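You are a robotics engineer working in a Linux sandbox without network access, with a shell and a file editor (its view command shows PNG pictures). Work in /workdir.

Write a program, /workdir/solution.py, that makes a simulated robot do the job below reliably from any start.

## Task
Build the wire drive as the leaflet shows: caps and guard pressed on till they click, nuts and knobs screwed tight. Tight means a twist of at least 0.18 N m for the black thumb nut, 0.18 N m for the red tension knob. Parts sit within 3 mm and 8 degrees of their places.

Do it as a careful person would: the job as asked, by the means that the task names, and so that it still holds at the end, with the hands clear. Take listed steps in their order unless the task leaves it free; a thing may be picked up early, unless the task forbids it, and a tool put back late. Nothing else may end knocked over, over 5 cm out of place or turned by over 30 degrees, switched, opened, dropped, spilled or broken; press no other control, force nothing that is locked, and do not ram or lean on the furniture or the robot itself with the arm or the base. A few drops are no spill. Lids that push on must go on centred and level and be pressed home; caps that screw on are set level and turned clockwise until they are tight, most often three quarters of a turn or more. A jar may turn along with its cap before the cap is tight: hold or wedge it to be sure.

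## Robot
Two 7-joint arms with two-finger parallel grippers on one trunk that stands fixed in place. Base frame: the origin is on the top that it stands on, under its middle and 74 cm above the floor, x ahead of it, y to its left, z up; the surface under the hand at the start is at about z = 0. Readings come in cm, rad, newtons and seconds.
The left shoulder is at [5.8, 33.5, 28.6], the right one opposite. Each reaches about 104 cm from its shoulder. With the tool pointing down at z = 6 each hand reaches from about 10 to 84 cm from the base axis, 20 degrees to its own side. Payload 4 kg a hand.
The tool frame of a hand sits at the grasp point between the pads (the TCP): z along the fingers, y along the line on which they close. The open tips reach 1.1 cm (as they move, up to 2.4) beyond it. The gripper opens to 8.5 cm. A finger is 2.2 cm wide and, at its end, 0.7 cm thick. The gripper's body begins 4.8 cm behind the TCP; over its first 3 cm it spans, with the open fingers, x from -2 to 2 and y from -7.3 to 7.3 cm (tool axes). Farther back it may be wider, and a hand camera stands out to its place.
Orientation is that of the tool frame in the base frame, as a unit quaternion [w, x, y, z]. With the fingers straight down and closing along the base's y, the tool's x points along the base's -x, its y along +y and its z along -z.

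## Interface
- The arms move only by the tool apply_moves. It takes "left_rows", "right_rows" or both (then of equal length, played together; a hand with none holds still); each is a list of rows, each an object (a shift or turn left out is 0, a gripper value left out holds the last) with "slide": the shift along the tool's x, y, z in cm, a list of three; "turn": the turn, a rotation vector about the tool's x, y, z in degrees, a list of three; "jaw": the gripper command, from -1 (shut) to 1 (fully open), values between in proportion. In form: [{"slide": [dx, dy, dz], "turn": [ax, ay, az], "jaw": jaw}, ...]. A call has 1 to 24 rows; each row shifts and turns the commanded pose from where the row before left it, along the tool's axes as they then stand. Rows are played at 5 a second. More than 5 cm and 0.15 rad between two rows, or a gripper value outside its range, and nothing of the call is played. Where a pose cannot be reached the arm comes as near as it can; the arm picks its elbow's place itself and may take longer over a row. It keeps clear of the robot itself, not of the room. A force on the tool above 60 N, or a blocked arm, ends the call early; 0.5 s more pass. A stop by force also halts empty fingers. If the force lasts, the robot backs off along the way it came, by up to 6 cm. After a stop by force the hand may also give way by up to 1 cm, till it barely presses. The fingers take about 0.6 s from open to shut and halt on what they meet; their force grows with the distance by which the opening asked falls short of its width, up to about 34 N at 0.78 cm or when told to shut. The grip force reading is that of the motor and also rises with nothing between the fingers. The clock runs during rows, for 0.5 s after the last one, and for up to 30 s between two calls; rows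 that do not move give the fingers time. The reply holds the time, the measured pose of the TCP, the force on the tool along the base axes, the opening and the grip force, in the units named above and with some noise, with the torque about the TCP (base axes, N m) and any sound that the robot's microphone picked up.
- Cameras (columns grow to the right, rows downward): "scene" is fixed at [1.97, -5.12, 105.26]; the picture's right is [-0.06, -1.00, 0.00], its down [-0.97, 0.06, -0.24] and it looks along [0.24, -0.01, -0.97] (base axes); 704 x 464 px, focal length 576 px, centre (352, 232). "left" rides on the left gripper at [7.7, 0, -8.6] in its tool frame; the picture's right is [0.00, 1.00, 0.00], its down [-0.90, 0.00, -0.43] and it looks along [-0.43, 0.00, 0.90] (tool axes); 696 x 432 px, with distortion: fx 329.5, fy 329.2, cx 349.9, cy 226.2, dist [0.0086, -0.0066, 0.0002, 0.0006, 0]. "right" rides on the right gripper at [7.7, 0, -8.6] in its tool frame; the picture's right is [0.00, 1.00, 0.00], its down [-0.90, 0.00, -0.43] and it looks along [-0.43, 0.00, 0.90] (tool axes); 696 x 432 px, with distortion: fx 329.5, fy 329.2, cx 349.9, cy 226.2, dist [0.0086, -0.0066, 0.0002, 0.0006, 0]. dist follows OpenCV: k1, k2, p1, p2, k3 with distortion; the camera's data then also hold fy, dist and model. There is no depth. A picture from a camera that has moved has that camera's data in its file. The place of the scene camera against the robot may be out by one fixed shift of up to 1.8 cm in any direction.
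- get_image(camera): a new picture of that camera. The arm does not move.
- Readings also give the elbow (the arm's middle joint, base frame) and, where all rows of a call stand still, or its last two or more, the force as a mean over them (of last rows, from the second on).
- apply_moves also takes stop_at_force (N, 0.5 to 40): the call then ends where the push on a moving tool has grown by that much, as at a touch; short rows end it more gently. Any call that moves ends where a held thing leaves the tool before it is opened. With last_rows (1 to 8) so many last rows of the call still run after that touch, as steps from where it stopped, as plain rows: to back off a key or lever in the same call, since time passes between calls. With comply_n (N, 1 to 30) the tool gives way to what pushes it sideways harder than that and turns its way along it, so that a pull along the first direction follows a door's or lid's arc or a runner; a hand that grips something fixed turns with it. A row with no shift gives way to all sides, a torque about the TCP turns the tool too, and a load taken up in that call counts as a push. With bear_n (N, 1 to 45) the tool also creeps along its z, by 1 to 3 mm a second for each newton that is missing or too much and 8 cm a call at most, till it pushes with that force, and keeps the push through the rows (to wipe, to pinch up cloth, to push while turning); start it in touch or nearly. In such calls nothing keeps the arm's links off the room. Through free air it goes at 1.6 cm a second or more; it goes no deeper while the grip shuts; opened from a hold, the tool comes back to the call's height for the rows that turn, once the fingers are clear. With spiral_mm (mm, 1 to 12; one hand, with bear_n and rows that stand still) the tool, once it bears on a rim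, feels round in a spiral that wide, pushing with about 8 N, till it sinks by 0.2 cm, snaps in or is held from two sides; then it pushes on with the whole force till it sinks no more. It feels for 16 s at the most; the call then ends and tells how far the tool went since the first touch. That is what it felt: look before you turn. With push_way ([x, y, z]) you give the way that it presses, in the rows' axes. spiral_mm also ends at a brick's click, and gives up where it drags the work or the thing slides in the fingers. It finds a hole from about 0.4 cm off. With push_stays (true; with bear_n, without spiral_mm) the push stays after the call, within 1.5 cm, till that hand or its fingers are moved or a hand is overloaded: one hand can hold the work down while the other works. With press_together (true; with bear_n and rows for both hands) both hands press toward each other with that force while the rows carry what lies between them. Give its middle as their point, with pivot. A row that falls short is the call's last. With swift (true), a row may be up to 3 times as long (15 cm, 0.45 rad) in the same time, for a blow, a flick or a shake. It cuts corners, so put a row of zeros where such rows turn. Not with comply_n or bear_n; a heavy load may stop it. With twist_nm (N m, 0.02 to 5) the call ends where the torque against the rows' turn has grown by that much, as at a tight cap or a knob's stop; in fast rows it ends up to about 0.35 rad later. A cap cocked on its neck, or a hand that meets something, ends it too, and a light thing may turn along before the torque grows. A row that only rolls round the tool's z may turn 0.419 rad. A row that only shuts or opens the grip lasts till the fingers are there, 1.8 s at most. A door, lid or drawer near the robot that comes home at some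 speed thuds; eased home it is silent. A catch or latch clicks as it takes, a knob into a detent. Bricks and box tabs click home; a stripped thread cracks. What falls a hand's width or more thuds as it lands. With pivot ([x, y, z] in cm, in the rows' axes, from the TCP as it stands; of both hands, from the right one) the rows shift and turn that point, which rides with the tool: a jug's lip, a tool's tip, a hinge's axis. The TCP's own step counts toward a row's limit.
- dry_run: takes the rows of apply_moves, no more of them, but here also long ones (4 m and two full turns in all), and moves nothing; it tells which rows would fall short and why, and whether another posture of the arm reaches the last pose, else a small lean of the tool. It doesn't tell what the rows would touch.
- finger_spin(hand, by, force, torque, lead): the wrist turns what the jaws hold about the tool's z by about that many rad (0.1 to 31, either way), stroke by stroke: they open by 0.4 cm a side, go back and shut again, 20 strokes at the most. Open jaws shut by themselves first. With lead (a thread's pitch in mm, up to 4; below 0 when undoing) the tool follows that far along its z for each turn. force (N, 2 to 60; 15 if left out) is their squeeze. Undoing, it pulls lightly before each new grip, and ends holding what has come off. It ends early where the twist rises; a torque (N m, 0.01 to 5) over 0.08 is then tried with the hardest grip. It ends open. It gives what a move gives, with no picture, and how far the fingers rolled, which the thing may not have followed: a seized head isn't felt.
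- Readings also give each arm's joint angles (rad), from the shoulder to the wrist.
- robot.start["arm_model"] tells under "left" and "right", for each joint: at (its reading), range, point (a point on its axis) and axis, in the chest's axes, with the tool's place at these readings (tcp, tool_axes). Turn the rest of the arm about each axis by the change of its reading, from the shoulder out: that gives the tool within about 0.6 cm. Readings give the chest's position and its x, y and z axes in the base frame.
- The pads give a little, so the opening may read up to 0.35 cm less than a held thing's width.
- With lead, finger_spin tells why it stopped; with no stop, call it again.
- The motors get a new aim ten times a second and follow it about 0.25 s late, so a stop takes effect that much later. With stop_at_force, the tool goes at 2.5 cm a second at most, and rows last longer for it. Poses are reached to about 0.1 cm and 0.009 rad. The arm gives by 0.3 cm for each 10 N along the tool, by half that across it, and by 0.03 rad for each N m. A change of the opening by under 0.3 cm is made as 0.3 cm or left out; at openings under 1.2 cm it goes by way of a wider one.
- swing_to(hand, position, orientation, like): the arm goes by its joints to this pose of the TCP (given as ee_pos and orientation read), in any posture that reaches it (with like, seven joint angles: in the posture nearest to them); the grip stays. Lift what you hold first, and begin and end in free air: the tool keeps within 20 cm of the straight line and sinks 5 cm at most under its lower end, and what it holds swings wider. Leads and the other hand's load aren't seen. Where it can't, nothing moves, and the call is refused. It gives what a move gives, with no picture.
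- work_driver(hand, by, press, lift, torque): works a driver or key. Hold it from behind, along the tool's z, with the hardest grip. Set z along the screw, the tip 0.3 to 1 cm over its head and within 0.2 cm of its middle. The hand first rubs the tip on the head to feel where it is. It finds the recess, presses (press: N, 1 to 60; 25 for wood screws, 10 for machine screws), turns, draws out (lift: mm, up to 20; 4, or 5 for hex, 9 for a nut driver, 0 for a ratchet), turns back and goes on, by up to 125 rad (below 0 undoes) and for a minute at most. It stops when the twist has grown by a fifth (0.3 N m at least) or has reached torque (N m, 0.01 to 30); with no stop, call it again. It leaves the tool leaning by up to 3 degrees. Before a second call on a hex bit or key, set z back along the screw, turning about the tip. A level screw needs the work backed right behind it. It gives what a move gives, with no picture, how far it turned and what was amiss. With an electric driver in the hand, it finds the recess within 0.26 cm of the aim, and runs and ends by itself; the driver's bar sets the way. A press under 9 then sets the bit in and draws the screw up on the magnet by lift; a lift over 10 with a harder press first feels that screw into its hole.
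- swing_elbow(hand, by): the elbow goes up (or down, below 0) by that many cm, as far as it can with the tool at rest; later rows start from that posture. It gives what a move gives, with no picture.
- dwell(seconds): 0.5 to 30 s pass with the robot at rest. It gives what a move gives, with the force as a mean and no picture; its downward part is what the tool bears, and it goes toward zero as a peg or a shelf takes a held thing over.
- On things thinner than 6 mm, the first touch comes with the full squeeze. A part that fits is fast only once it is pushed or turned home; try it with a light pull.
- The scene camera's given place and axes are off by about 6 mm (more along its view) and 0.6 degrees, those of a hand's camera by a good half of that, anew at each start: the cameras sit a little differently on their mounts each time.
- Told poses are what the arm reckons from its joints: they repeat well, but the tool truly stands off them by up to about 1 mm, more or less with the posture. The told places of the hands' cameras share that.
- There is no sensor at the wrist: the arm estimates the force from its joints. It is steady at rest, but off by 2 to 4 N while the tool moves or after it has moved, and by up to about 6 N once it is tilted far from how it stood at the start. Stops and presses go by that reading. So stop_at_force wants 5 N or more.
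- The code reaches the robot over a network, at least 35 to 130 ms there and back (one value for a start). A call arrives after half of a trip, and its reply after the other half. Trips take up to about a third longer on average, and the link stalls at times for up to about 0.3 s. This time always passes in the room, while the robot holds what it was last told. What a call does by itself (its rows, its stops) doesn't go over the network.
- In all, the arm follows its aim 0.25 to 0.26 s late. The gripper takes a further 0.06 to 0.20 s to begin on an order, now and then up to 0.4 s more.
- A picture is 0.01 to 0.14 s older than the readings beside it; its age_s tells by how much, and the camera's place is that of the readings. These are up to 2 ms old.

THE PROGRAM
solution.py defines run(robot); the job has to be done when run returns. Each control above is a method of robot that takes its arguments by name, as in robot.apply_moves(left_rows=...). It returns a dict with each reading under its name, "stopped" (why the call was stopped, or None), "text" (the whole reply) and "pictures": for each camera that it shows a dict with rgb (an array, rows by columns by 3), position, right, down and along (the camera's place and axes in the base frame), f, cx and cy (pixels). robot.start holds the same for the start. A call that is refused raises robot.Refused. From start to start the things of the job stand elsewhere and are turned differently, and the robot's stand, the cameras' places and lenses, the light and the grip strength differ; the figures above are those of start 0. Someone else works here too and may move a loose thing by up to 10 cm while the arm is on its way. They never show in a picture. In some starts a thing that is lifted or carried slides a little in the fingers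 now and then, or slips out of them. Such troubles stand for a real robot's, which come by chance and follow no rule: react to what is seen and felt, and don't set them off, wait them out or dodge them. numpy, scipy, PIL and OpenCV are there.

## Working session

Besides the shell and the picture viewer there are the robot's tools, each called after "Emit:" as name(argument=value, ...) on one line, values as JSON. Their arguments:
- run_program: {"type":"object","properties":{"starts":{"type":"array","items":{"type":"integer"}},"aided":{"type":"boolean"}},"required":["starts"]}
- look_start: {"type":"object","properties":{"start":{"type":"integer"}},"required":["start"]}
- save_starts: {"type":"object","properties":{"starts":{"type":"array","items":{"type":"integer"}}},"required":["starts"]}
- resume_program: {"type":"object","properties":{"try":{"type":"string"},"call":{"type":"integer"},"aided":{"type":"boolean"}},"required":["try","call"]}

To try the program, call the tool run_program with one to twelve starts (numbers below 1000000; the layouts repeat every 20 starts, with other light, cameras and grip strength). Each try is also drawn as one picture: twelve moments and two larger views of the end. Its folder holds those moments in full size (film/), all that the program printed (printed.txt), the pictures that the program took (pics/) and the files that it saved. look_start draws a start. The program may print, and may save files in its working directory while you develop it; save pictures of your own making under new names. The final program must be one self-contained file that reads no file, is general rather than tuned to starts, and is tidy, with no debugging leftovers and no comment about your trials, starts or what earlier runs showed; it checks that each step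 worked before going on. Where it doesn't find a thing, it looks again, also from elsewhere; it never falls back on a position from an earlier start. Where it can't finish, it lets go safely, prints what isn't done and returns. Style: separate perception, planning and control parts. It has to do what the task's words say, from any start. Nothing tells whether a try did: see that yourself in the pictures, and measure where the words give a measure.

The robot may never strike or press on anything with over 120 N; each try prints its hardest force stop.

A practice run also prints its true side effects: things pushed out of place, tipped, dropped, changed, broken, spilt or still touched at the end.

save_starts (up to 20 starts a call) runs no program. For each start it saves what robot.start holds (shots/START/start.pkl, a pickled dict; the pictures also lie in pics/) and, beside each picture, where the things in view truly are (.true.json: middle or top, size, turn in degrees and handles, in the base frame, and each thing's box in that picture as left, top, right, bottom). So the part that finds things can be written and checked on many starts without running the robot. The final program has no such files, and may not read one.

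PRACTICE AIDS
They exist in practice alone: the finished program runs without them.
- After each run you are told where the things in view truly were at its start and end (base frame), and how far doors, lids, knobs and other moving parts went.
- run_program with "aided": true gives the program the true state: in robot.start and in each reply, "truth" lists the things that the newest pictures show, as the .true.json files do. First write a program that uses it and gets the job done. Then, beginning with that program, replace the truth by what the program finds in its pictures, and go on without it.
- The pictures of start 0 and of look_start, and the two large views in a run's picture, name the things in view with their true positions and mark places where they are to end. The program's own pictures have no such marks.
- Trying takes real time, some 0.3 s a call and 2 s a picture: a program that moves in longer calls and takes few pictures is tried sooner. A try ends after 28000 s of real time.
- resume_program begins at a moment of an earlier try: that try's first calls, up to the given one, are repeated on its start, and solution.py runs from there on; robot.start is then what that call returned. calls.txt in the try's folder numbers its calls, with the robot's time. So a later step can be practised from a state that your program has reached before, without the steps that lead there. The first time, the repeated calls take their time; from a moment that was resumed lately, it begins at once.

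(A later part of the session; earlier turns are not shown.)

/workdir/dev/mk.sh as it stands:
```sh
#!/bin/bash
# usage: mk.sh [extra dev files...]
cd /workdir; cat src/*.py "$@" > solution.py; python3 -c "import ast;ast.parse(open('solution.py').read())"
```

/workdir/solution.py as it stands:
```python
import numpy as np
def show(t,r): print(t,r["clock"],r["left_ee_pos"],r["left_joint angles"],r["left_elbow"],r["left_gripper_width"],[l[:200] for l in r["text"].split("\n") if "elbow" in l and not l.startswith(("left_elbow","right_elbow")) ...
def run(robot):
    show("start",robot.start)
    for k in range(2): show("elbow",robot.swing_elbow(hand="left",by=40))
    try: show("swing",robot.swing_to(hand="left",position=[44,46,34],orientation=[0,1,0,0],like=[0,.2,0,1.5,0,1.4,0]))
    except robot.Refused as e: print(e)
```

```bash
cd /workdir; dev/mk.sh dev/t_log.py; wc -l src/*.py; cat src/60_hand.py
```

```text
    16 src/00_head.py
   260 src/10_geometry.py
   222 src/20_product.py
    34 src/25_gripper.py
   141 src/30_edges.py
   146 src/35_fit.py
   286 src/40_detect.py
   140 src/42_fallen.py
    67 src/45_bench.py
    89 src/50_reach.py
   327 src/55_grips.py
   199 src/60_hand.py
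   406 src/70_build.py
  2333 total


# ----------------------------------------------------------------------------
# Control
# ----------------------------------------------------------------------------

EASY_POSTURE = [0, 0.2, 0, 1.5, 0, 1.4, 0]


class Trouble(Exception):
    """A step did not work."""


class Shortfall(Trouble):
    """The arm did not reach a pose."""


class Link:
    """Calls the robot, keeps its latest readings and counts the clicks that it hears."""

    def __init__(self, robot):
        self.robot = robot
        self.readings = robot.start
        self.clicks = 0

    def call(self, name, **arguments):
        try:
            self.readings = getattr(self.robot, name)(**arguments)
        except self.robot.Refused as refusal:
            raise Trouble(f"{name} was refused: {refusal}") from refusal
        sounds = self.readings["text"].partition("heard:")[2].partition("\n")[0]
        self.clicks += "snap" in sounds or "click" in sounds
        return self.readings

    def picture(self, camera):
        return self.robot.get_image(camera=camera)["pictures"][camera]


class Hand:
    """Moves one arm and its gripper.

    aim is the pose last commanded, load the part in the fingers, with its pose
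    in the tool's frame, and last_place where the hand last had a part.
    """

    def __init__(self, link, name):
        self.link = link
        self.name = name
        self.arm = Arm(name, link.robot.start)
        self.aim = self.pose
        self.mount = np.zeros(6)
        self.load = None
        self.last_place = self.aim[:3, 3]
        self.fell_short = False

    def reading(self, name):
        return self.link.readings[f"{self.name}_{name}"]

    @property
    def pose(self):
        w, x, y, z = self.reading("orientation")
        return pose(self.reading("ee_pos"), Rotation.from_quat([x, y, z, w]).as_matrix())

    @property
    def opening(self):
        return self.reading("gripper_width")

    def rows_through(self, poses):
        rows = []
        for T in poses:
            step = inverse(self.aim) @ T
            turn = rotation_vector(step[:3, :3])
            count = int(np.ceil(max(length(step[:3, 3]) / 4.9, length(turn) / 0.148, 1)))
            for k in range(count):
                slide = rotation(-turn * k / count) @ step[:3, 3] / count
                rows.append({"slide": slide.tolist(), "turn": np.degrees(turn / count).tolist()})
            self.aim = T
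        return rows

    def play(self, rows, **options):
        """Plays rows; returns why they were stopped, or None."""
        for first in range(0, len(rows), 24):
            stop = self.link.call("apply_moves", **{f"{self.name}_rows": rows[first:first + 24]},
                                  **options)["stopped"]
            if self.load:
                self.last_place = self.pose[:3, 3]
            if self.load and self.opening < 0.5:
                self.load, self.aim = None, self.pose
                raise Trouble("the part slipped out of the fingers")
            if stop:
                self.aim = self.pose
                return stop
        return None

    def route(self, goals):
        poses = [self.aim]
        roll = -self.arm.side * self.reading("joint angles")[6]
        for goal in goals:
            leg = self.arm.route(poses[-1], goal, roll, stride(self.load))
            for before, after in zip(poses[-1:] + leg, leg):
                roll += wrapped(self.arm.roll(after) - self.arm.roll(before))
            poses += leg
        return poses[1:]

    def is_at(self, T):
        miss = inverse(T) @ self.pose
        return length(miss[:3, 3]) < 0.3 and length(rotation_vector(miss[:3, :3])) < 0.03

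    def move(self, *goals, opening=None):
        """Moves through free air by way of the goals."""
        for legs in (goals, goals[-1:]):
            rows = self.rows_through(self.route(legs))
            if opening is not None:
                rows[0]["jaw"] = jaw_for(opening)
            stop = self.play(rows)
            if not stop and self.is_at(self.aim):
                self.aim = between(self.aim, self.pose, 0.5)
                return
            self.aim = self.pose
            if stop:
                raise Trouble(f"the {self.name} hand was stopped ({stop})")
        self.fell_short = True
        raise Shortfall(f"the {self.name} hand did not arrive")

    @property
    def is_cramped(self):
        """Whether the arm has fallen short or, while empty, its shoulder or wrist has flipped over."""
        joints = self.reading("joint angles")
        return self.fell_short or (not self.load and (abs(joints[2]) > 2 or joints[5] < 0))

    def stretch(self, goal):
        """Rises, and swings by the joints to the goal, into an easy posture."""
        self.play(self.rows_through([raised(self.aim, max(goal[2, 3] - self.aim[2, 3], 0))]))
        x, y, z, w = Rotation.from_matrix(goal[:3, :3]).as_quat()
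        self.fell_short = False
        try:
            self.link.call("swing_to", hand=self.name, position=goal[:3, 3].tolist(),
                           orientation=[w, x, y, z], like=EASY_POSTURE)
        except Trouble as trouble:
            print(trouble)
        self.aim = self.pose

    def creep(self, goal, force=6.0, step=0.25):
        """Goes straight to the goal unless it touches something; tells whether it did."""
        count = int(np.ceil(max(length((goal - self.aim)[:3, 3]) / step, 1)))
        way = [between(self.aim, goal, (k + 1) / count) for k in range(count)]
        return self.play(self.rows_through(way), stop_at_force=force) is not None

    def feel_for_hole(self):
        """Feels round in a spiral; tells whether the part sank or was caught at the sides."""
        start = self.pose
        stop = self.play([{}] * 3, bear_n=6, spiral_mm=3)
        self.aim = self.pose
        return bool(stop) or length((self.pose - start)[:2, 3]) < 0.15

    def shut(self):
        self.play([{"jaw": -1.0}])

    def let_go(self, spare):
        """Opens the fingers by this much."""
        self.load = None
        self.play([{"jaw": jaw_for(self.opening + spare)}])

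    def spin(self, torque):
        """Screws on what is between the fingers for a while; returns the twist that ended it, or 0."""
        self.load = None
        stop = self.link.call("finger_spin", hand=self.name, by=20, force=15, torque=torque,
                              lead=1.0)["stopped"]
        self.aim = self.pose
        if not stop:
            return 0.0
        if "torque asked for" in stop:
            return torque
        if reached := re.search(r"at about ([0-9.]+) N m", stop):
            return float(reached[1])
        raise Trouble(f"screwing was stopped ({stop})")

    def look(self):
        return View(self.link.picture(self.name), self.mount,
                    [(gripper_shape(self.opening), self.pose)])


def jaw_for(opening):
    return float(np.clip(2 * opening / FULL_OPENING - 1, -1, 1))


def move_together(hands, goals):
    """Moves both hands at once, each on its own side."""
    plans = [hand.rows_through(hand.route([goal])) for hand, goal in zip(hands, goals)]
    count = max(len(rows) for rows in plans)
    plans = [rows + [{}] * (count - len(rows)) for rows in plans]
    for first in range(0, count, 24):
        rows = {f"{hand.name}_rows": plan[first:first + 24] for hand, plan in zip(hands, plans)}
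        if hands[0].link.call("apply_moves", **rows)["stopped"]:
            break
    for hand, goal in zip(hands, goals):
        if not hand.is_at(goal):
            hand.aim = hand.pose
            hand.move(goal)
```

```bash
cd /workdir; cat src/70_build.py
```

```text
ATTEMPTS = 8            # for each part
HOVER = 4.1             # a part's height over the plate while the hand takes aim
UNSEEN_SLIDE = 0.45     # how far a part may have slid in the fingers since the last look
HEIGHT_DOUBT = 0.4      # how far off one view may put the height of a part on its seat
TIGHT = 0.2             # N m, a little over the twist that counts as tight
SCREWING_TORQUE = 0.3   # N m
# x, y toward the hand's own side, and heading and lean in degrees
SURVEY = [(26, 30, 0, 0), (50, 22, 0, 0), (44, 42, 0, 30), (44, 46, 0, 0)]
SECOND_SURVEY = [(32, 50, -80, 0), (52, 40, 30, 20), (50, 20, 70, 0), (30, 20, -30, 0),
                 (26, 52, 0, -15), (44, 46, 0, 0)]


class Builder:
    """Does the job step by step."""

    def __init__(self, robot):
        self.link = Link(robot)
        self.hands = [Hand(self.link, name) for name in ("left", "right")]
        self.arms = [hand.arm for hand in self.hands]
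        self.hand = self.hands[0]
        self.bench = Bench(robot.start)
        self.grip = None
        self.tried = []

    def build(self):
        self.get_bearings()
        for seat in SEATS:
            self.install(seat)

    # Getting about

    @property
    def parking(self):
        return tool_pose((44, 46 * self.hand.arm.side, 34), 0)

    def go(self, goal, opening=None, tries=2):
        """Goes to the goal over everything, if need be from a fresh posture."""
        hand = self.hand
        if hand.is_cramped:
            hand.stretch(self.parking)
        way = transit(self.bench, hand.arm, hand.aim, goal, opening or hand.opening, hand.load)
        try:
            hand.move(*way, opening=opening)
        except Shortfall:
            if tries == 1:
                raise
        if hand.is_cramped and tries > 1:
            self.go(goal, opening, tries - 1)

    def park(self):
        if length((self.hand.aim - self.parking)[:3, 3]) > 1:
            self.go(self.parking)

    def use(self, arm):
        """Makes this arm the working one, once the other is out of its way."""
        if self.hand.arm is not arm:
            self.park()
            self.hand = next(hand for hand in self.hands if hand.arm is arm)

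    def look(self):
        view = self.hand.look()
        self.bench.revise([view], self.hand.load)
        return view

    # Finding things

    def survey(self, places):
        """Each hand's views of its half of the bench."""
        views = [[], []]
        for x, y, heading, lean in places:
            move_together(self.hands, [
                tool_pose((x, y * arm.side, 34), np.radians(heading) * arm.side, np.radians(lean))
                for arm in self.arms])
            for hand, own in zip(self.hands, views):
                own.append(hand.look())
        return views

    def circle(self, point, heights=(17, 26, 17), aside=5.7):
        """The working hand's views of a point from several sides, with its camera this far aside."""
        arm, views = self.hand.arm, []
        for k, height in enumerate(heights):
            roll = arm.side * np.radians(40) * (len(heights) - 1 - 2 * k)
            self.go(viewpoint(self.bench, arm, point, height, aside, roll), FULL_OPENING)
            views.append(self.hand.look())
        return views

    def get_bearings(self):
        """Finds the housing, corrects the cameras' mounts on it, and finds the parts."""
        views = [[], []]
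        for places in (SURVEY, SECOND_SURVEY):
            views = [old + new for old, new in zip(views, self.survey(places))]
            housing, agreed = locate_housing(views[0] + views[1])
            if agreed < 0.7:
                continue
            for hand, own in zip(self.hands, views):
                self.use(hand.arm)
                own += self.circle(housing[:3, 3])
            if calibration := calibrate(views, housing):
                break
            self.park()
        else:
            raise Trouble("the housing was not found")
        self.bench.housing, (self.hands[0].mount, self.hands[1].mount) = calibration
        self.bench.chart(views[0] + views[1])

    def inspect(self, kind, point, doubtful=None):
        """Looks at a place from all round for a part at any angle, forgetting a doubtful sighting."""
        self.use(arms_for(self.arms, point)[0])
        views = self.circle(point, [19] * 5, 9.5)
        self.bench.loose = [part for part in self.bench.loose if part is not doubtful]
        self.bench.rummage(kind, views, point)
        self.bench.revise(views)

    def rescan(self, places, afresh=False):
        self.park()
        if afresh:
            self.bench.loose = [part for part in self.bench.loose if part.is_askew]
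        self.bench.revise(sum(self.survey(places), []))

    def search(self, kind):
        """Looks ever harder, on the bench and on the housing, until no part of a kind is missing."""
        place = self.hand.last_place
        for step in (lambda: self.rescan(SURVEY),
                     lambda: self.rescan(SECOND_SURVEY),
                     lambda: self.inspect(kind, carry(self.bench.housing, (0, 2, 0))),
                     lambda: self.inspect(kind, place),
                     lambda: self.rescan(SURVEY, afresh=True)):
            if kind in self.bench.missing():
                step()
        if not self.bench.parts(kind):
            raise Trouble("the part was not found")

    # Handling a part

    def approach(self, part, grip):
        """Looks at a part from close by; returns the grip as corrected, or None if it is void."""
        self.use(grip.arm)
        self.go(lookout(grip.tool), grip.opening)
        view = self.look()
        if part not in self.bench.loose:
            return None
        others = self.bench.bodies(without=part)
        seen = examine(part, view, others)
        if seen.score < 0.45:
            self.inspect(part.kind, part.middle, part)
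            raise Trouble("the part does not show clearly")
        self.bench.loose.remove(part)
        self.bench.loose.append(replace(seen, score=1.0))
        tool = seen.pose @ inverse(grip.part) @ grip.tool
        if not seen.is_near(part) or gap(tool, grip.opening, others) < min(
                gap(grip.tool, grip.opening, others) - 0.1, 2 * LEAST_GAP):
            return None
        return replace(grip, tool=tool, part=seen.pose)

    def pick(self, kind, grip):
        hand = self.hand
        hand.last_place = grip.part[:3, 3]
        self.bench.loose = [part for part in self.bench.loose if part.pose is not grip.part]
        touched = hand.creep(grip.tool, 8, 0.5)
        if not hand.is_at(grip.tool):
            hand.aim, hand.fell_short = hand.pose, not touched
            raise Trouble("the fingers did not get down to the part")
        hand.shut()
        leeway = 0.25 if grip.target is None else 0.45
        if abs(hand.opening + 0.1 - grip.width) > leeway:
            hand.let_go(grip.opening - hand.opening)
            raise Trouble("the fingers did not close on the part")
        held = inverse(hand.pose) @ grip.part
        held[1, 3] = (inverse(grip.tool) @ grip.part)[1, 3]
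        hand.load = Sighting(kind, held)

    def check_load(self, view):
        """Corrects the pose of the part in the fingers; tells whether it showed as expected."""
        seen = refine_held(self.hand.load, view, self.hand.pose)
        if seen.score > 0.4:
            self.hand.load = seen
        return seen.score > 0.4

    def put_down(self, target):
        """Carries the part in the fingers to a place on the bench and sets it down."""
        hand, kind = self.hand, self.hand.load.kind
        self.go(raised(target @ inverse(hand.load.pose), 5))
        self.check_load(self.look())
        place = target @ inverse(hand.load.pose)
        others = [part.body for part in self.bench.loose]
        if gap(place, hand.opening + 2, others) < 0.3:
            raise Trouble("the spot for the part is no longer free")
        hand.move(raised(place, 2))
        hand.creep(raised(place, -min(0.3, bench_gap(place, hand.opening) - 0.05)), 5, 0.2)
        released = hand.pose @ hand.load.pose
        hand.let_go(1.5)
        self.bench.loose.append(Sighting(kind, kind.settled(released)))
        hand.move(lookout(hand.aim))

    def fetch(self, seat):
        """Takes a part for the seat, after standing it up or moving it into the open if need be."""
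        searched = False
        for _ in range(10):
            if seat.kind in self.bench.missing() and not (searched and self.bench.parts(seat.kind)):
                searched = True
                self.search(seat.kind)
            option = next_grip(self.bench, self.arms, seat, self.tried)
            if not option:
                self.tried = []
                part = min(self.bench.parts(seat.kind), key=lambda part: part.score)
                self.inspect(part.kind, part.middle, part)
                raise Trouble("there is no way to take the part")
            part, grip = option
            self.tried.append(grip)
            self.grip = self.approach(part, grip)
            if self.grip:
                self.pick(seat.kind, self.grip)
            if self.grip and self.grip.target is not None:
                self.put_down(self.grip.target)
                continue
            self.tried.pop()
            if self.grip:
                return
        raise Trouble("the part could not be taken")

    # Working on the housing

    def sight_housing(self, view, other):
        """Corrects the housing's pose by a view in which this other body hides some of it."""
        bench = self.bench
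        near, wide = (find_housing(view, bench.housing, bench.fitted, [other], limit)
                      for limit in (0.2, 1.2))
        housing, agreed = wide if wide[1] > near[1] + 0.08 else near
        if agreed > 0.52:
            bench.housing = housing
            return
        housing, agreed = locate_housing(self.circle(bench.housing[:3, 3], (26, 30, 26)), bench.fitted)
        if agreed > 0.55:
            bench.housing = upright(*housing[:2, 3], PLATE_HEIGHT, yaw_of(housing))
        raise Trouble("the housing was not where it had been")

    def depth_left(self, seat):
        """How much lower the fingers can bring the part."""
        tool = inverse(self.bench.housing) @ self.hand.pose
        if seat.drops:
            return tool[2, 3] - tip_reach(self.hand.opening) - seat.tips - seat.lowest
        return (tool @ self.hand.load.pose)[2, 3] - seat.lowest

    def lower(self, seat):
        """Lowers the part, feeling for its hole where it is blocked; tells whether it got down.

        A nut or knob stands hardly higher on its stud's end than on its thread,
        so its hole is always felt for.
        """
        hand, screwed = self.hand, seat.kind.fastening == "screw"
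        slack = 0.2 if seat.drops else min(UNSEEN_SLIDE, (seat.entry - seat.lowest) / 2)
        aim = hand.aim
        for _ in range(4):
            start = self.depth_left(seat)
            hand.creep(raised(hand.aim, -start - (0 if seat.drops else 0.35)), 6, 0.2)
            blocked = self.depth_left(seat) > max(slack, start - 0.55)
            caught = (blocked or screwed) and hand.feel_for_hole()
            if length((hand.pose - aim)[:2, 3]) > 0.6:
                return False
            if caught and not seat.drops:
                slack = UNSEEN_SLIDE
            if self.depth_left(seat) < slack and (caught or not screwed):
                return True
            if not caught and seat.lowest + self.depth_left(seat) > seat.entry - 0.2:
                hand.creep(raised(aim, hand.aim[2, 3] + 0.3 - aim[2, 3]), 12)
        return False

    def insert(self, seat):
        """Brings the part in the fingers down onto its pin or into its socket."""
        hand, bench = self.hand, self.bench
        turn = turn_on_seat(seat, bench.housing, hand.arm, hand.load)

        def tool_at(z):
            return seat.pose_on(bench.housing, z) @ turn @ inverse(hand.load.pose)

        self.go(tool_at(HOVER))
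        view = hand.look()
        if not self.check_load(view):
            raise Trouble("the part is not in the fingers as it was taken")
        self.sight_housing(view, (seat.kind.shape, hand.pose @ hand.load.pose))
        hand.move(tool_at(seat.entry + 0.35))
        if not self.lower(seat):
            if hand.creep(raised(hand.aim, HOVER - seat.lowest - self.depth_left(seat)), 12):
                hand.let_go(0.5)
            raise Trouble("the part does not go onto its seat")

    def step_back(self):
        self.hand.move(raised(self.hand.aim, 5))

    def press(self, seat):
        """Presses a cap or the guard with the shut fingers until it clicks."""
        hand, clicks = self.hand, self.link.clicks
        top = seat.pose_on(self.bench.housing, seat.z + seat.kind.height)[:3, 3]
        tool = pose(top + UP * tip_reach(0), hand.aim[:3, :3])
        hand.shut()
        for force in (22, 30, 38):
            hand.move(raised(tool, 0.9))
            hand.creep(raised(tool, -0.06 * force), force, 0.15)
            if self.link.clicks > clicks:
                hand.move(raised(tool, 5), opening=4.0)
                return
        raise Trouble("the part did not click")

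    def screw(self):
        start = self.hand.pose
        for _ in range(6):
            twist = self.hand.spin(SCREWING_TORQUE)
            if length((self.hand.pose - start)[:2, 3]) > 0.55:
                raise Trouble("the part has left its thread")
            if twist >= TIGHT:
                return
        raise Trouble("the part does not get tight")

    def sight_seat(self, seat):
        """The seat's part as the working hand sees it, and its height over the plate."""
        view = self.hand.look()
        self.sight_housing(view, seat.body_on(self.bench.housing))
        seen = find_on_seat(seat, view, self.bench.housing, self.bench.fitted_bodies())
        return seen, (inverse(self.bench.housing) @ seen.pose)[2, 3]

    def confirm(self, seat, z):
        """Checks that the part sits level on its seat at about this height."""
        seen, height = self.sight_seat(seat)
        if seen.score < 0.5 or height > z + HEIGHT_DOUBT or tilt_of(seen.pose) > 0.1:
            raise Trouble("the part is not on its seat as it should be")

    def fasten(self, seat):
        if seat.kind.fastening == "screw":
            self.screw()
        elif self.hand.load:
            self.hand.let_go(0.5)
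        self.step_back()
        if seat.kind.fastening == "click":
            self.confirm(seat, seat.lowest)
            self.press(seat)
        self.confirm(seat, seat.z)

    # Putting things right

    def put_back(self):
        self.put_down(spare_place(self.bench, self.arms, self.hand.load.kind, self.grip))

    def return_to_seat(self, seat):
        """Tells whether the part is on its seat, and if so brings the hand back to fasten it."""
        tool = tool_on_seat(seat, self.bench.housing, self.hand.arm)
        self.go(raised(tool, 5), seat.kind.holds[0].width + 0.8)
        seen, height = self.sight_seat(seat)
        if seen.score < 0.57:
            return False
        if height > (seat.z if seat.kind.fastening == "loose" else seat.lowest) + HEIGHT_DOUBT:
            self.bench.loose.append(seen)
            return False
        if seat.kind.fastening == "screw":
            tool = tool_on_seat(seat, self.bench.housing, self.hand.arm)
            self.hand.creep(raised(tool, min(height - seat.lowest, 0)))
        return True

    def recover(self, seat):
        """Empties the hand and finds out where the seat's part is; tells whether it is on its seat."""
        hand = self.hand
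        if hand.load:
            self.put_back()
            return False
        if hand.pose[2, 3] < 16:
            hand.move(lookout(hand.aim))
        if seat.kind in self.bench.missing():
            self.bench.revise(self.circle(hand.last_place, (22, 26, 22)))
        return seat.kind in self.bench.missing() and self.return_to_seat(seat)

    def install(self, seat):
        """Fits the seat's part, starting again after any trouble."""
        self.tried = []
        for attempt in range(ATTEMPTS):
            try:
                if not (attempt and self.recover(seat)):
                    self.fetch(seat)
                    self.insert(seat)
                self.fasten(seat)
                self.bench.fitted.append(seat)
                return
            except Trouble as trouble:
                print(f"{seat.kind.name}: {trouble}")
        raise Trouble(f"the {seat.kind.name} could not be fitted")

    def withdraw(self):
        """Sets down whatever is in the fingers and takes the hands clear."""
        try:
            if self.hand.load:
                self.put_back()
            self.park()
        except Trouble as trouble:
            print(f"withdrawing: {trouble}")


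def run(robot):
    builder = Builder(robot)
    try:
        builder.build()
    except Exception as trouble:
        left = [seat.kind.name for seat in SEATS if seat not in builder.bench.fitted]
        print(f"Not finished, because {trouble}. Still to fit: {', '.join(left)}.")
    else:
        print("The wire drive is built.")
    builder.withdraw()
```

```bash
cd /workdir; cat src/50_reach.py src/55_grips.py
```

```text
# ----------------------------------------------------------------------------
# Planning
# ----------------------------------------------------------------------------

UPPER_ARM, FOREARM = 42.1, 31.4
WRIST = 30.95                   # from the TCP back to the wrist's middle
REACH = (25.3, 71.0)            # usable distances from shoulder to wrist
TWIST_LIMIT = np.radians(80)    # usable ranges of the three wrist joints
BEND = np.radians([3, 110])
ROLL_LIMIT = np.radians(168)


def tool_axes(heading, lean=0.0, bank=0.0):
    """Fingers down, with the camera toward heading; a lean about the closing line raises it."""
    level = rotation((0, 0, heading)) @ np.diag([1.0, -1.0, -1.0])
    return level @ rotation((bank, 0, 0)) @ rotation((0, lean, 0))


def tool_pose(position, heading, lean=0.0):
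    return pose(position, tool_axes(heading, lean))


def heading_of(T):
    return np.arctan2(T[0, 1], -T[1, 1])


class Arm:
    """What one arm can reach, and the ways along which it gets there."""

    def __init__(self, name, start):
        model = start["arm_model"][name]
        self.name = name
        self.side = 1 if name == "left" else -1
        self.shoulder = np.array(start["chest position"]) + model["point"][0]
        self.shoulder[2] = start["chest position"][2] + model["point"][1][2]

    def to_wrist(self, T):
        return T[:3, 3] - WRIST * T[:3, 2] - self.shoulder

    def bearing(self, T):
        way = self.to_wrist(T)
        return np.arctan2(way[1], way[0])

    def wrist_angles(self, T):
        """The twist, bend and roll of the wrist, with the elbow up."""
        span, way = length(self.to_wrist(T)), unit(self.to_wrist(T))
        elbow_axis = unit(np.array([-way[1], way[0], 0]))
        dip = (span ** 2 + FOREARM ** 2 - UPPER_ARM ** 2) / (2 * span * FOREARM)
        forearm = rotation(np.arccos(np.clip(dip, -1, 1)) * elbow_axis) @ way
        hinge = np.cross(forearm, T[:3, 2])
        return (np.arctan2(elbow_axis @ T[:3, 2], elbow_axis @ hinge),
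                np.arctan2(length(hinge), forearm @ T[:3, 2]),
                np.arctan2(hinge @ T[:3, 0], -hinge @ T[:3, 1]))

    def roll(self, T):
        return self.wrist_angles(T)[2]

    def wrist_copes(self, T):
        twist, bend, roll = self.wrist_angles(T)
        return abs(twist) <= TWIST_LIMIT and BEND[0] <= bend <= BEND[1] and abs(roll) <= ROLL_LIMIT

    def reaches(self, T):
        return REACH[0] <= length(self.to_wrist(T)) <= REACH[1] and self.wrist_copes(T)

    def eased(self, T):
        """The pose, moved outward and made more upright as far as the arm needs."""
        for share in np.linspace(0, 1, 11):
            result = between(T, tool_pose(T[:3, 3], heading_of(T)), share)
            way = self.to_wrist(result)
            needed = np.sqrt(max(REACH[0] ** 2 - way[2] ** 2, 0)) - length(way[:2])
            result[:2, 3] += max(needed, 0) * unit(way[:2])
            if self.wrist_copes(result):
                break
        return result

    def route(self, start, goal, roll, step):
        """Poses from start, where the wrist has this roll, to goal that keep off the arm's limits."""
        roll += wrapped(self.roll(start) - roll)
        spin = wrapped(heading_of(goal) - heading_of(start))
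        swept = self.roll(goal) - roll + wrapped(self.bearing(goal) - self.bearing(start))
        if abs(spin) > 0.5 or length((goal - start)[:3, 3]) > 15:
            spin = swept + wrapped(spin - swept)
        lean = rotation_vector(start[:3, :3].T @ rotation((0, 0, -spin)) @ goal[:3, :3])
        shift = goal[:3, 3] - start[:3, 3]
        count = int(np.ceil(max(length(shift) / step, np.hypot(spin, length(lean)) / 0.13, 1)))
        return [self.eased(pose(start[:3, 3] + share * shift, rotation((0, 0, share * spin))
                                @ start[:3, :3] @ rotation(share * lean)))
                for share in np.arange(1, count) / count] + [goal]

LEAST_GAP = 0.12    # between a finger and anything that it is not to touch
HEADROOM = 1.3      # over the skyline, between places
LOW_LEVEL = KNOB.height + HEADROOM      # clear of any loose part
GENTLE = 0.85       # the strain of a move in which the hand leans by some 50 degrees


@lru_cache(maxsize=None)
def gripper_probes(opening):
    """Points on the gripper, the room that each wants beyond the least gap, and their patches.

    A patch is a point on the gripper that stands for those within about 3 cm of it.
    """
    points, room = [], []
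    for piece in gripper_shape(opening) + [CAMERA_BODY]:
        behind = tip_reach(opening) - piece.high
        spacing, extra = (0.22, 0.0) if behind < 1 else (0.6, 0.2) if behind < 6 else (1.6, 0.7)
        points.append(piece.surface(spacing))
        room.append(np.full(len(points[-1]), extra))
    points = np.concatenate(points)
    patches, patch_of = np.unique(3 * np.round(points / 3), axis=0, return_inverse=True)
    return points, np.concatenate(room), patches, patch_of.ravel()


def bench_gap(tool, opening):
    points, room, _, _ = gripper_probes(round(opening, 1))
    return float((points @ tool[2, :3] + tool[2, 3] - room).min())


def gap(tool, opening, bodies):
    """How far the gripper keeps from the bodies, up to 1 cm."""
    points, room, patches, patch_of = gripper_probes(round(opening, 1))
    least = 1.0
    for shape, T in bodies:
        step = inverse(T) @ tool
        rough = carry(step, patches)
        low, high = rough.min(0), rough.max(0)
        for piece in solids(shape):
            first, last = piece.bounds(4.3)
            if (first < high).all() and (last > low).all():
                near = (piece.distance(rough) < 4.3)[patch_of]
                least = (piece.distance(carry(step, points[near])) - room[near]).min(initial=least)
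    return float(least)


@dataclass
class Grip:
    """A way to take a part: the tool's pose on it and, to shift it, the pose in which it is let go."""
    arm: Arm
    width: float
    opening: float
    tool: np.ndarray
    part: np.ndarray
    target: np.ndarray = None

    @property
    def place(self):
        return self.target @ inverse(self.part) @ self.tool

    def resembles(self, other):
        step = inverse(self.tool) @ other.tool
        return (self.arm is other.arm and length(step[:3, 3]) < 1.5
                and length(rotation_vector(step[:3, :3])) < 0.3)


def lookout(tool):
    """The pose from which the hand sees what it is about to take."""
    return raised(tool @ pose((0, 0, -6.5)), 5 * np.hypot(*tool[:2, 2]))


def overhead(tool):
    return raised(tool, max(16 - tool[2, 3], 0))


def transit(bench, arm, start, goal, opening, load=None):
    """Poses that lead from start to goal over everything, and no higher than that takes."""
    def cargo(tool):
        return carry(tool @ load.pose, load.kind.hull) if load else tool[None, :3, 3]

    def lifted(tool, level):
        return raised(tool, max(level - min(bench_gap(tool, opening), cargo(tool)[:, 2].min()), 0))

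    def crosses(tool):
        return min(gap(tool, opening, block), distance_to(cargo(tool), block).min()) < 1

    over = bench.skyline() + HEADROOM
    block = [([Box(9.8, 5.9, -PLATE_HEIGHT, bench.skyline() - PLATE_HEIGHT)], bench.housing)]
    for level in [LOW_LEVEL] * bool(load) + [over, over + 4, over + 8, over + 14]:
        first, last = lifted(start, level), lifted(goal, level)
        way = [first] + arm.route(first, last, arm.roll(start), stride(load) - 0.2)
        way = [lifted(T, level) for T in way]
        near = [level < over and crosses(T) for T in way]
        way = [lifted(T, over) if any(near[max(k - 1, 0):k + 2]) else T for k, T in enumerate(way)]
        if all(gap(T, opening, bench.fixtures) > 0.3 for T in way[1:-1]):
            break
    return way + [goal]


def stride(load):
    """The length of a row, which is shorter with a part in the fingers."""
    return 2.7 if load else 4.2


def viewpoint(bench, arm, point, height, aside, roll):
    """A pose in the open and within reach from which the hand's camera looks down on a point."""
    heading = arm.bearing(tool_pose(point, 0)) + roll
    place = carry(upright(*point[:2], height, heading), (aside - CAMERA_EYE[0], 0, 0))
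    tool = tool_pose(place, heading)
    way = arm.to_wrist(tool)
    near, far = (np.sqrt(max(limit ** 2 - way[2] ** 2, 0)) for limit in REACH)
    tool[:2, 3] += (np.clip(length(way[:2]), max(near, 20), far) - length(way[:2])) * unit(way[:2])
    for _ in range(12):
        if gap(tool, FULL_OPENING, bench.fixtures) < 0.8:
            tool[:2, 3] += 2 * unit((35, 25 * arm.side) - tool[:2, 3])
    return tool


def roomy_opening(tool, width, bodies):
    """The opening with which the fingers best fit around a part, and the gap that is left."""
    for spare, wanted in ((1.6, 0.6), (1.0, 0.3), (0.6, 0.0)):
        left = gap(tool, width + spare, bodies)
        if left >= wanted:
            break
    return width + spare, left + spare / 2


def can_work_at(arm, tool):
    return all(arm.reaches(T) for T in (tool, lookout(tool), overhead(tool)))


def way_is_clear(tool, opening, bodies):
    start = lookout(tool)
    way = [pose(tool[:3, 3] + share * (start - tool)[:3, 3], tool[:3, :3]) for share in (0.3, 0.6, 1)]
    return all(gap(T, opening, bodies) >= LEAST_GAP for T in way + [overhead(start), overhead(tool)])


def is_in_sight(part, tool, bodies):
    """Whether the hand can see the part on its way to this grip."""
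    eye = carry(lookout(tool), CAMERA_EYE)
    return hidden(carry(part.pose, part.kind.core), eye, bodies, 0).mean() < 0.5


def arms_for(arms, point):
    """The arms that may take a thing at this point, the nearer one first."""
    return sorted((arm for arm in arms if arm.side * point[1] > -12),
                  key=lambda arm: -arm.side * point[1])


def tool_on_seat(seat, housing, arm):
    """The tool's pose when it has brought the seat's part as low as it can."""
    tips = seat.pose_on(housing, seat.lowest + seat.tips)[:3, 3]
    heading = yaw_of(housing) + np.radians(seat.closing)
    return min((tool_pose(tips + UP * tip_reach(seat.kind.holds[0].width), heading + turn)
                for turn in (np.pi / 2, -np.pi / 2)), key=lambda tool: abs(arm.roll(tool)))


def turn_on_seat(seat, housing, arm, load):
    """The turn about its axis with which the part in the fingers goes onto its seat."""
    yaw = yaw_of(inverse(housing) @ tool_on_seat(seat, housing, arm) @ load.pose)
    return upright(0, 0, 0, yaw - (wrapped(yaw, seat.kind.period) if seat.kind.period else 0))


def fitting_grips(bench, arms, part, seat):
    """Grips from straight above with which a standing part can go onto its seat, best first."""
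    if tilt_of(part.pose) > 0.1 or part.is_askew:
        return
    hold, bodies = part.kind.holds[0], bench.bodies(without=part)
    position = part.pose[:3, 3] + UP * (seat.tips + tip_reach(hold.width))
    across = yaw_of(part.pose) + np.radians(seat.closing) + np.pi / 2
    turns = np.arange(0, 2 * np.pi - 0.01, part.kind.period or np.pi / 12)
    choices = []
    for arm, turn in product(arms_for(arms, position), turns):
        tool = tool_pose(position, across + turn)
        if can_work_at(arm, tool):
            opening, room = roomy_opening(tool, hold.width, bodies)
            if room - (opening - hold.width) / 2 >= LEAST_GAP:
                cost = 0.3 * abs(arm.roll(tool)) - room - 0.03 * arm.side * position[1]
                choices.append((cost, Grip(arm, hold.width, opening, tool, part.pose)))
    for _, grip in sorted(choices, key=lambda choice: choice[0]):
        if way_is_clear(grip.tool, grip.opening, bodies) and is_in_sight(part, grip.tool, bodies):
            yield grip


def closing_lines(part, hold):
    """The directions, not too steep, along which the jaws can close on a hold."""
    axis = part.pose[:3, 2]
    if hold.across:
        ways = [k * part.pose[:3, :3] @ hold.across for k in (1, -1)]
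    else:
        level = unit(np.cross(axis, UP)) if abs(axis[2]) < 0.999 else part.pose[:3, 1]
        ways = [rotation(axis * turn) @ level for turn in np.arange(24) * np.pi / 12]
    return [way for way in ways if abs(way[2]) < 0.55]


def tools_on(part, hold, axes):
    """Tool poses with these axes whose pads lie on a hold, the firmest first."""
    T = part.pose
    if not part.kind.period:
        T = T @ upright(0, 0, 0, np.arctan2(T[2, 1], T[2, 0]))
    start, end = carry(T, [hold.start, hold.end])
    stretch = np.linspace(start, end, 30)
    anchor = end - min(0.7, length(end - start) / 2) * unit(end - start)
    rated = []
    for depth, aside in product((-0.1, 0.05, 0.25, 0.45, 0.7), (0, 0.35, -0.35, 0.65, -0.65)):
        tips = anchor - axes @ (aside, 0, -depth)
        x, _, z = ((stretch - tips) @ axes).T
        contact = length(end - start) * np.mean((np.abs(x) < 1.0) & (z < -0.05) & (z > -3.5))
        if contact >= 0.45:
            rated.append((0.4 * abs(aside) - min(contact, 1.2),
                          pose(tips - tip_reach(hold.width) * axes[:, 2], axes)))
    return [tool for _, tool in sorted(rated, key=lambda item: item[0])]


def free_spots(bench, arm, part, tried):
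    """Places on bare bench, away from the grips tried, where an arm can put a part; best first."""
    points = bench.map.points.reshape(-1, 3)
    wide = cv2.erode(np.uint8(bench.map.bare), np.ones((7, 7))).reshape(-1) > 0
    span = np.linalg.norm(points[:, :2] - arm.shoulder[:2], axis=1)
    points = points[wide & (span > 33) & (span < 52) & (points[:, 0] > 18)
                    & (arm.side * points[:, 1] > 5) & (np.abs(points[:, 1]) < 52)
                    & (points[:, 0] % 4 == 0) & (points[:, 1] % 4 == 0)]
    room = np.minimum(distance_to(points + UP, bench.bodies(without=part)), 7)
    space = np.minimum(distance_to(points + UP, bench.fixed_bodies()), 12)
    cost = np.linalg.norm(points - part.middle, axis=1) - 6 * room - 2 * space
    return [points[k] for k in np.argsort(cost)
            if room[k] > 4.5 and all(length(points[k] - grip.part[:3, 3]) > 6 for grip in tried)][:12]


def righting_turns(part, closing):
    """Turns that leave a part to fall upright, or onto its side if it is upside down, with costs."""
    tilt = tilt_of(part.pose)
    axles = [unit(np.cross(part.pose[:3, 2], UP))] if tilt < 3.1 else [closing, -closing]
    rest, leeway = (0, part.kind.steadiness) if tilt < 1.75 else (np.pi / 2, 0.5)
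    return [(rotation(axle * (tilt - rest - share * leeway)), 3 * share)
            for axle in axles for share in (0, 0.3, 0.6) if tilt > rest + share * leeway]


def moves_for(arms, part, righting, limit):
    """Ways to hold a part and to turn it before it is let go, up to a limit of strain; best first."""
    def strain(axes):
        return length(axes[2] - (0.1, 0, -1)) + 4 * abs(axes[2, 1])

    moves = []
    for arm, (rank, hold) in product(arms_for(arms, part.middle), enumerate(part.kind.holds)):
        bias = 0.5 * (rank > 0) - 0.01 * arm.side * part.middle[1]
        for way in closing_lines(part, hold):
            turns = righting_turns(part, way) if righting else [(np.eye(3), 0)]
            for lean, (turn, cost) in product(np.radians(np.arange(-45, 56, 5)), turns):
                axes = tool_axes(np.arctan2(way[0], -way[1]), lean, -np.arcsin(way[2]))
                cost += max(strain(axes), strain(turn @ axes))
                if cost < limit and (turn @ axes)[2, 2] < -0.4:
                    moves.append((cost + bias, arm, hold, axes, turn))
    return [move[1:] for move in sorted(moves, key=lambda move: move[0])]


class Shifts:
    """Plans how to bring a part that cannot go straight to its seat to a free spot, standing."""

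    def __init__(self, bench, arms, part, limit=np.inf, tried=()):
        self.arms, self.limit = arms, limit
        self.bodies = bench.bodies(without=part)
        self.spots = {arm: free_spots(bench, arm, part, tried) for arm in arms}
        self.verdicts = {}

    def grips(self, part, righting, most=None):
        for arm, hold, axes, turn in moves_for(self.arms, part, righting, self.limit)[:most]:
            if can_work_at(arm, pose(part.middle + 2 * UP, axes)):
                grip = self.grip_with(arm, part, hold, axes, turn @ part.pose[:3, :3])
                if grip and (grip := self.bound(grip, part.kind)):
                    yield grip

    def grip_with(self, arm, part, hold, axes, rest):
        """The firmest grip with these tool axes that can put the part down with the axes rest."""
        for tool in tools_on(part, hold, axes):
            grip = Grip(arm, hold.width, hold.width, tool, part.pose, part.kind.resting(0, 0, rest))
            if (min(bench_gap(T, hold.width) for T in (tool, grip.place)) >= LEAST_GAP
                    and gap(tool, hold.width + 0.5, [part.body]) >= 0.1):
                grip.opening, room = roomy_opening(tool, hold.width, self.bodies)
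                usable = (room >= 0.5 and can_work_at(arm, tool)
                          and way_is_clear(tool, grip.opening, self.bodies)
                          and is_in_sight(part, tool, self.bodies))
                return grip if usable else None
        return None

    def bound(self, grip, kind):
        """The grip with its target at the first spot where the hand has room."""
        arm, opening = grip.arm, grip.width + 2
        for (x, y, _), turn in product(self.spots[arm], np.radians([105, -105, 75, -75, 30, -30])):
            heading = np.arctan2(y - arm.shoulder[1], x - arm.shoulder[0]) + turn
            axes = rotation((0, 0, heading - heading_of(grip.place))) @ grip.target[:3, :3]
            bound = replace(grip, target=kind.resting(x, y, axes))
            if (can_work_at(arm, bound.place) and gap(bound.place, opening, self.bodies) > 0.8
                    and way_is_clear(bound.place, opening, self.bodies)
                    and self.leads_on(Sighting(kind, kind.settled(bound.target)))):
                return bound
        return None

    def leads_on(self, part):
        """Whether a part that has been put down stands, or can be righted from there."""
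        key = tuple(np.round(part.pose[:3, 2:], 1).ravel())
        if key not in self.verdicts:
            self.verdicts[key] = tilt_of(part.pose) < 0.1 or any(self.grips(part, True, 400))
        return self.verdicts[key]


def options(bench, arms, seat, tried):
    """Parts for the seat, each with a grip on it; best first, but those that lie askew before all."""
    for askew in (True, False):
        parts = [part for part in bench.parts(seat.kind) if part.is_askew == askew]
        for part in parts:
            yield from ((part, grip) for grip in fitting_grips(bench, arms, part, seat))
        for limit, righting, part in product((GENTLE, np.inf), (True, False), parts):
            if not righting or tilt_of(part.pose) > 0.1:
                shifts = Shifts(bench, arms, part, limit, tried)
                yield from ((part, grip) for grip in shifts.grips(part, righting))


def spare_place(bench, arms, kind, grip):
    """Where a part in the fingers can be put down as it lay: at a free spot, or else where it was."""
    shifts = Shifts(bench, arms, Sighting(kind, grip.part))
    bound = shifts.bound(replace(grip, target=kind.resting(0, 0, grip.part[:3, :3])), kind)
    return bound.target if bound else grip.part


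def next_grip(bench, arms, seat, tried):
    return next((option for option in options(bench, arms, seat, tried)
                 if not any(map(option[1].resembles, tried))), None)
```

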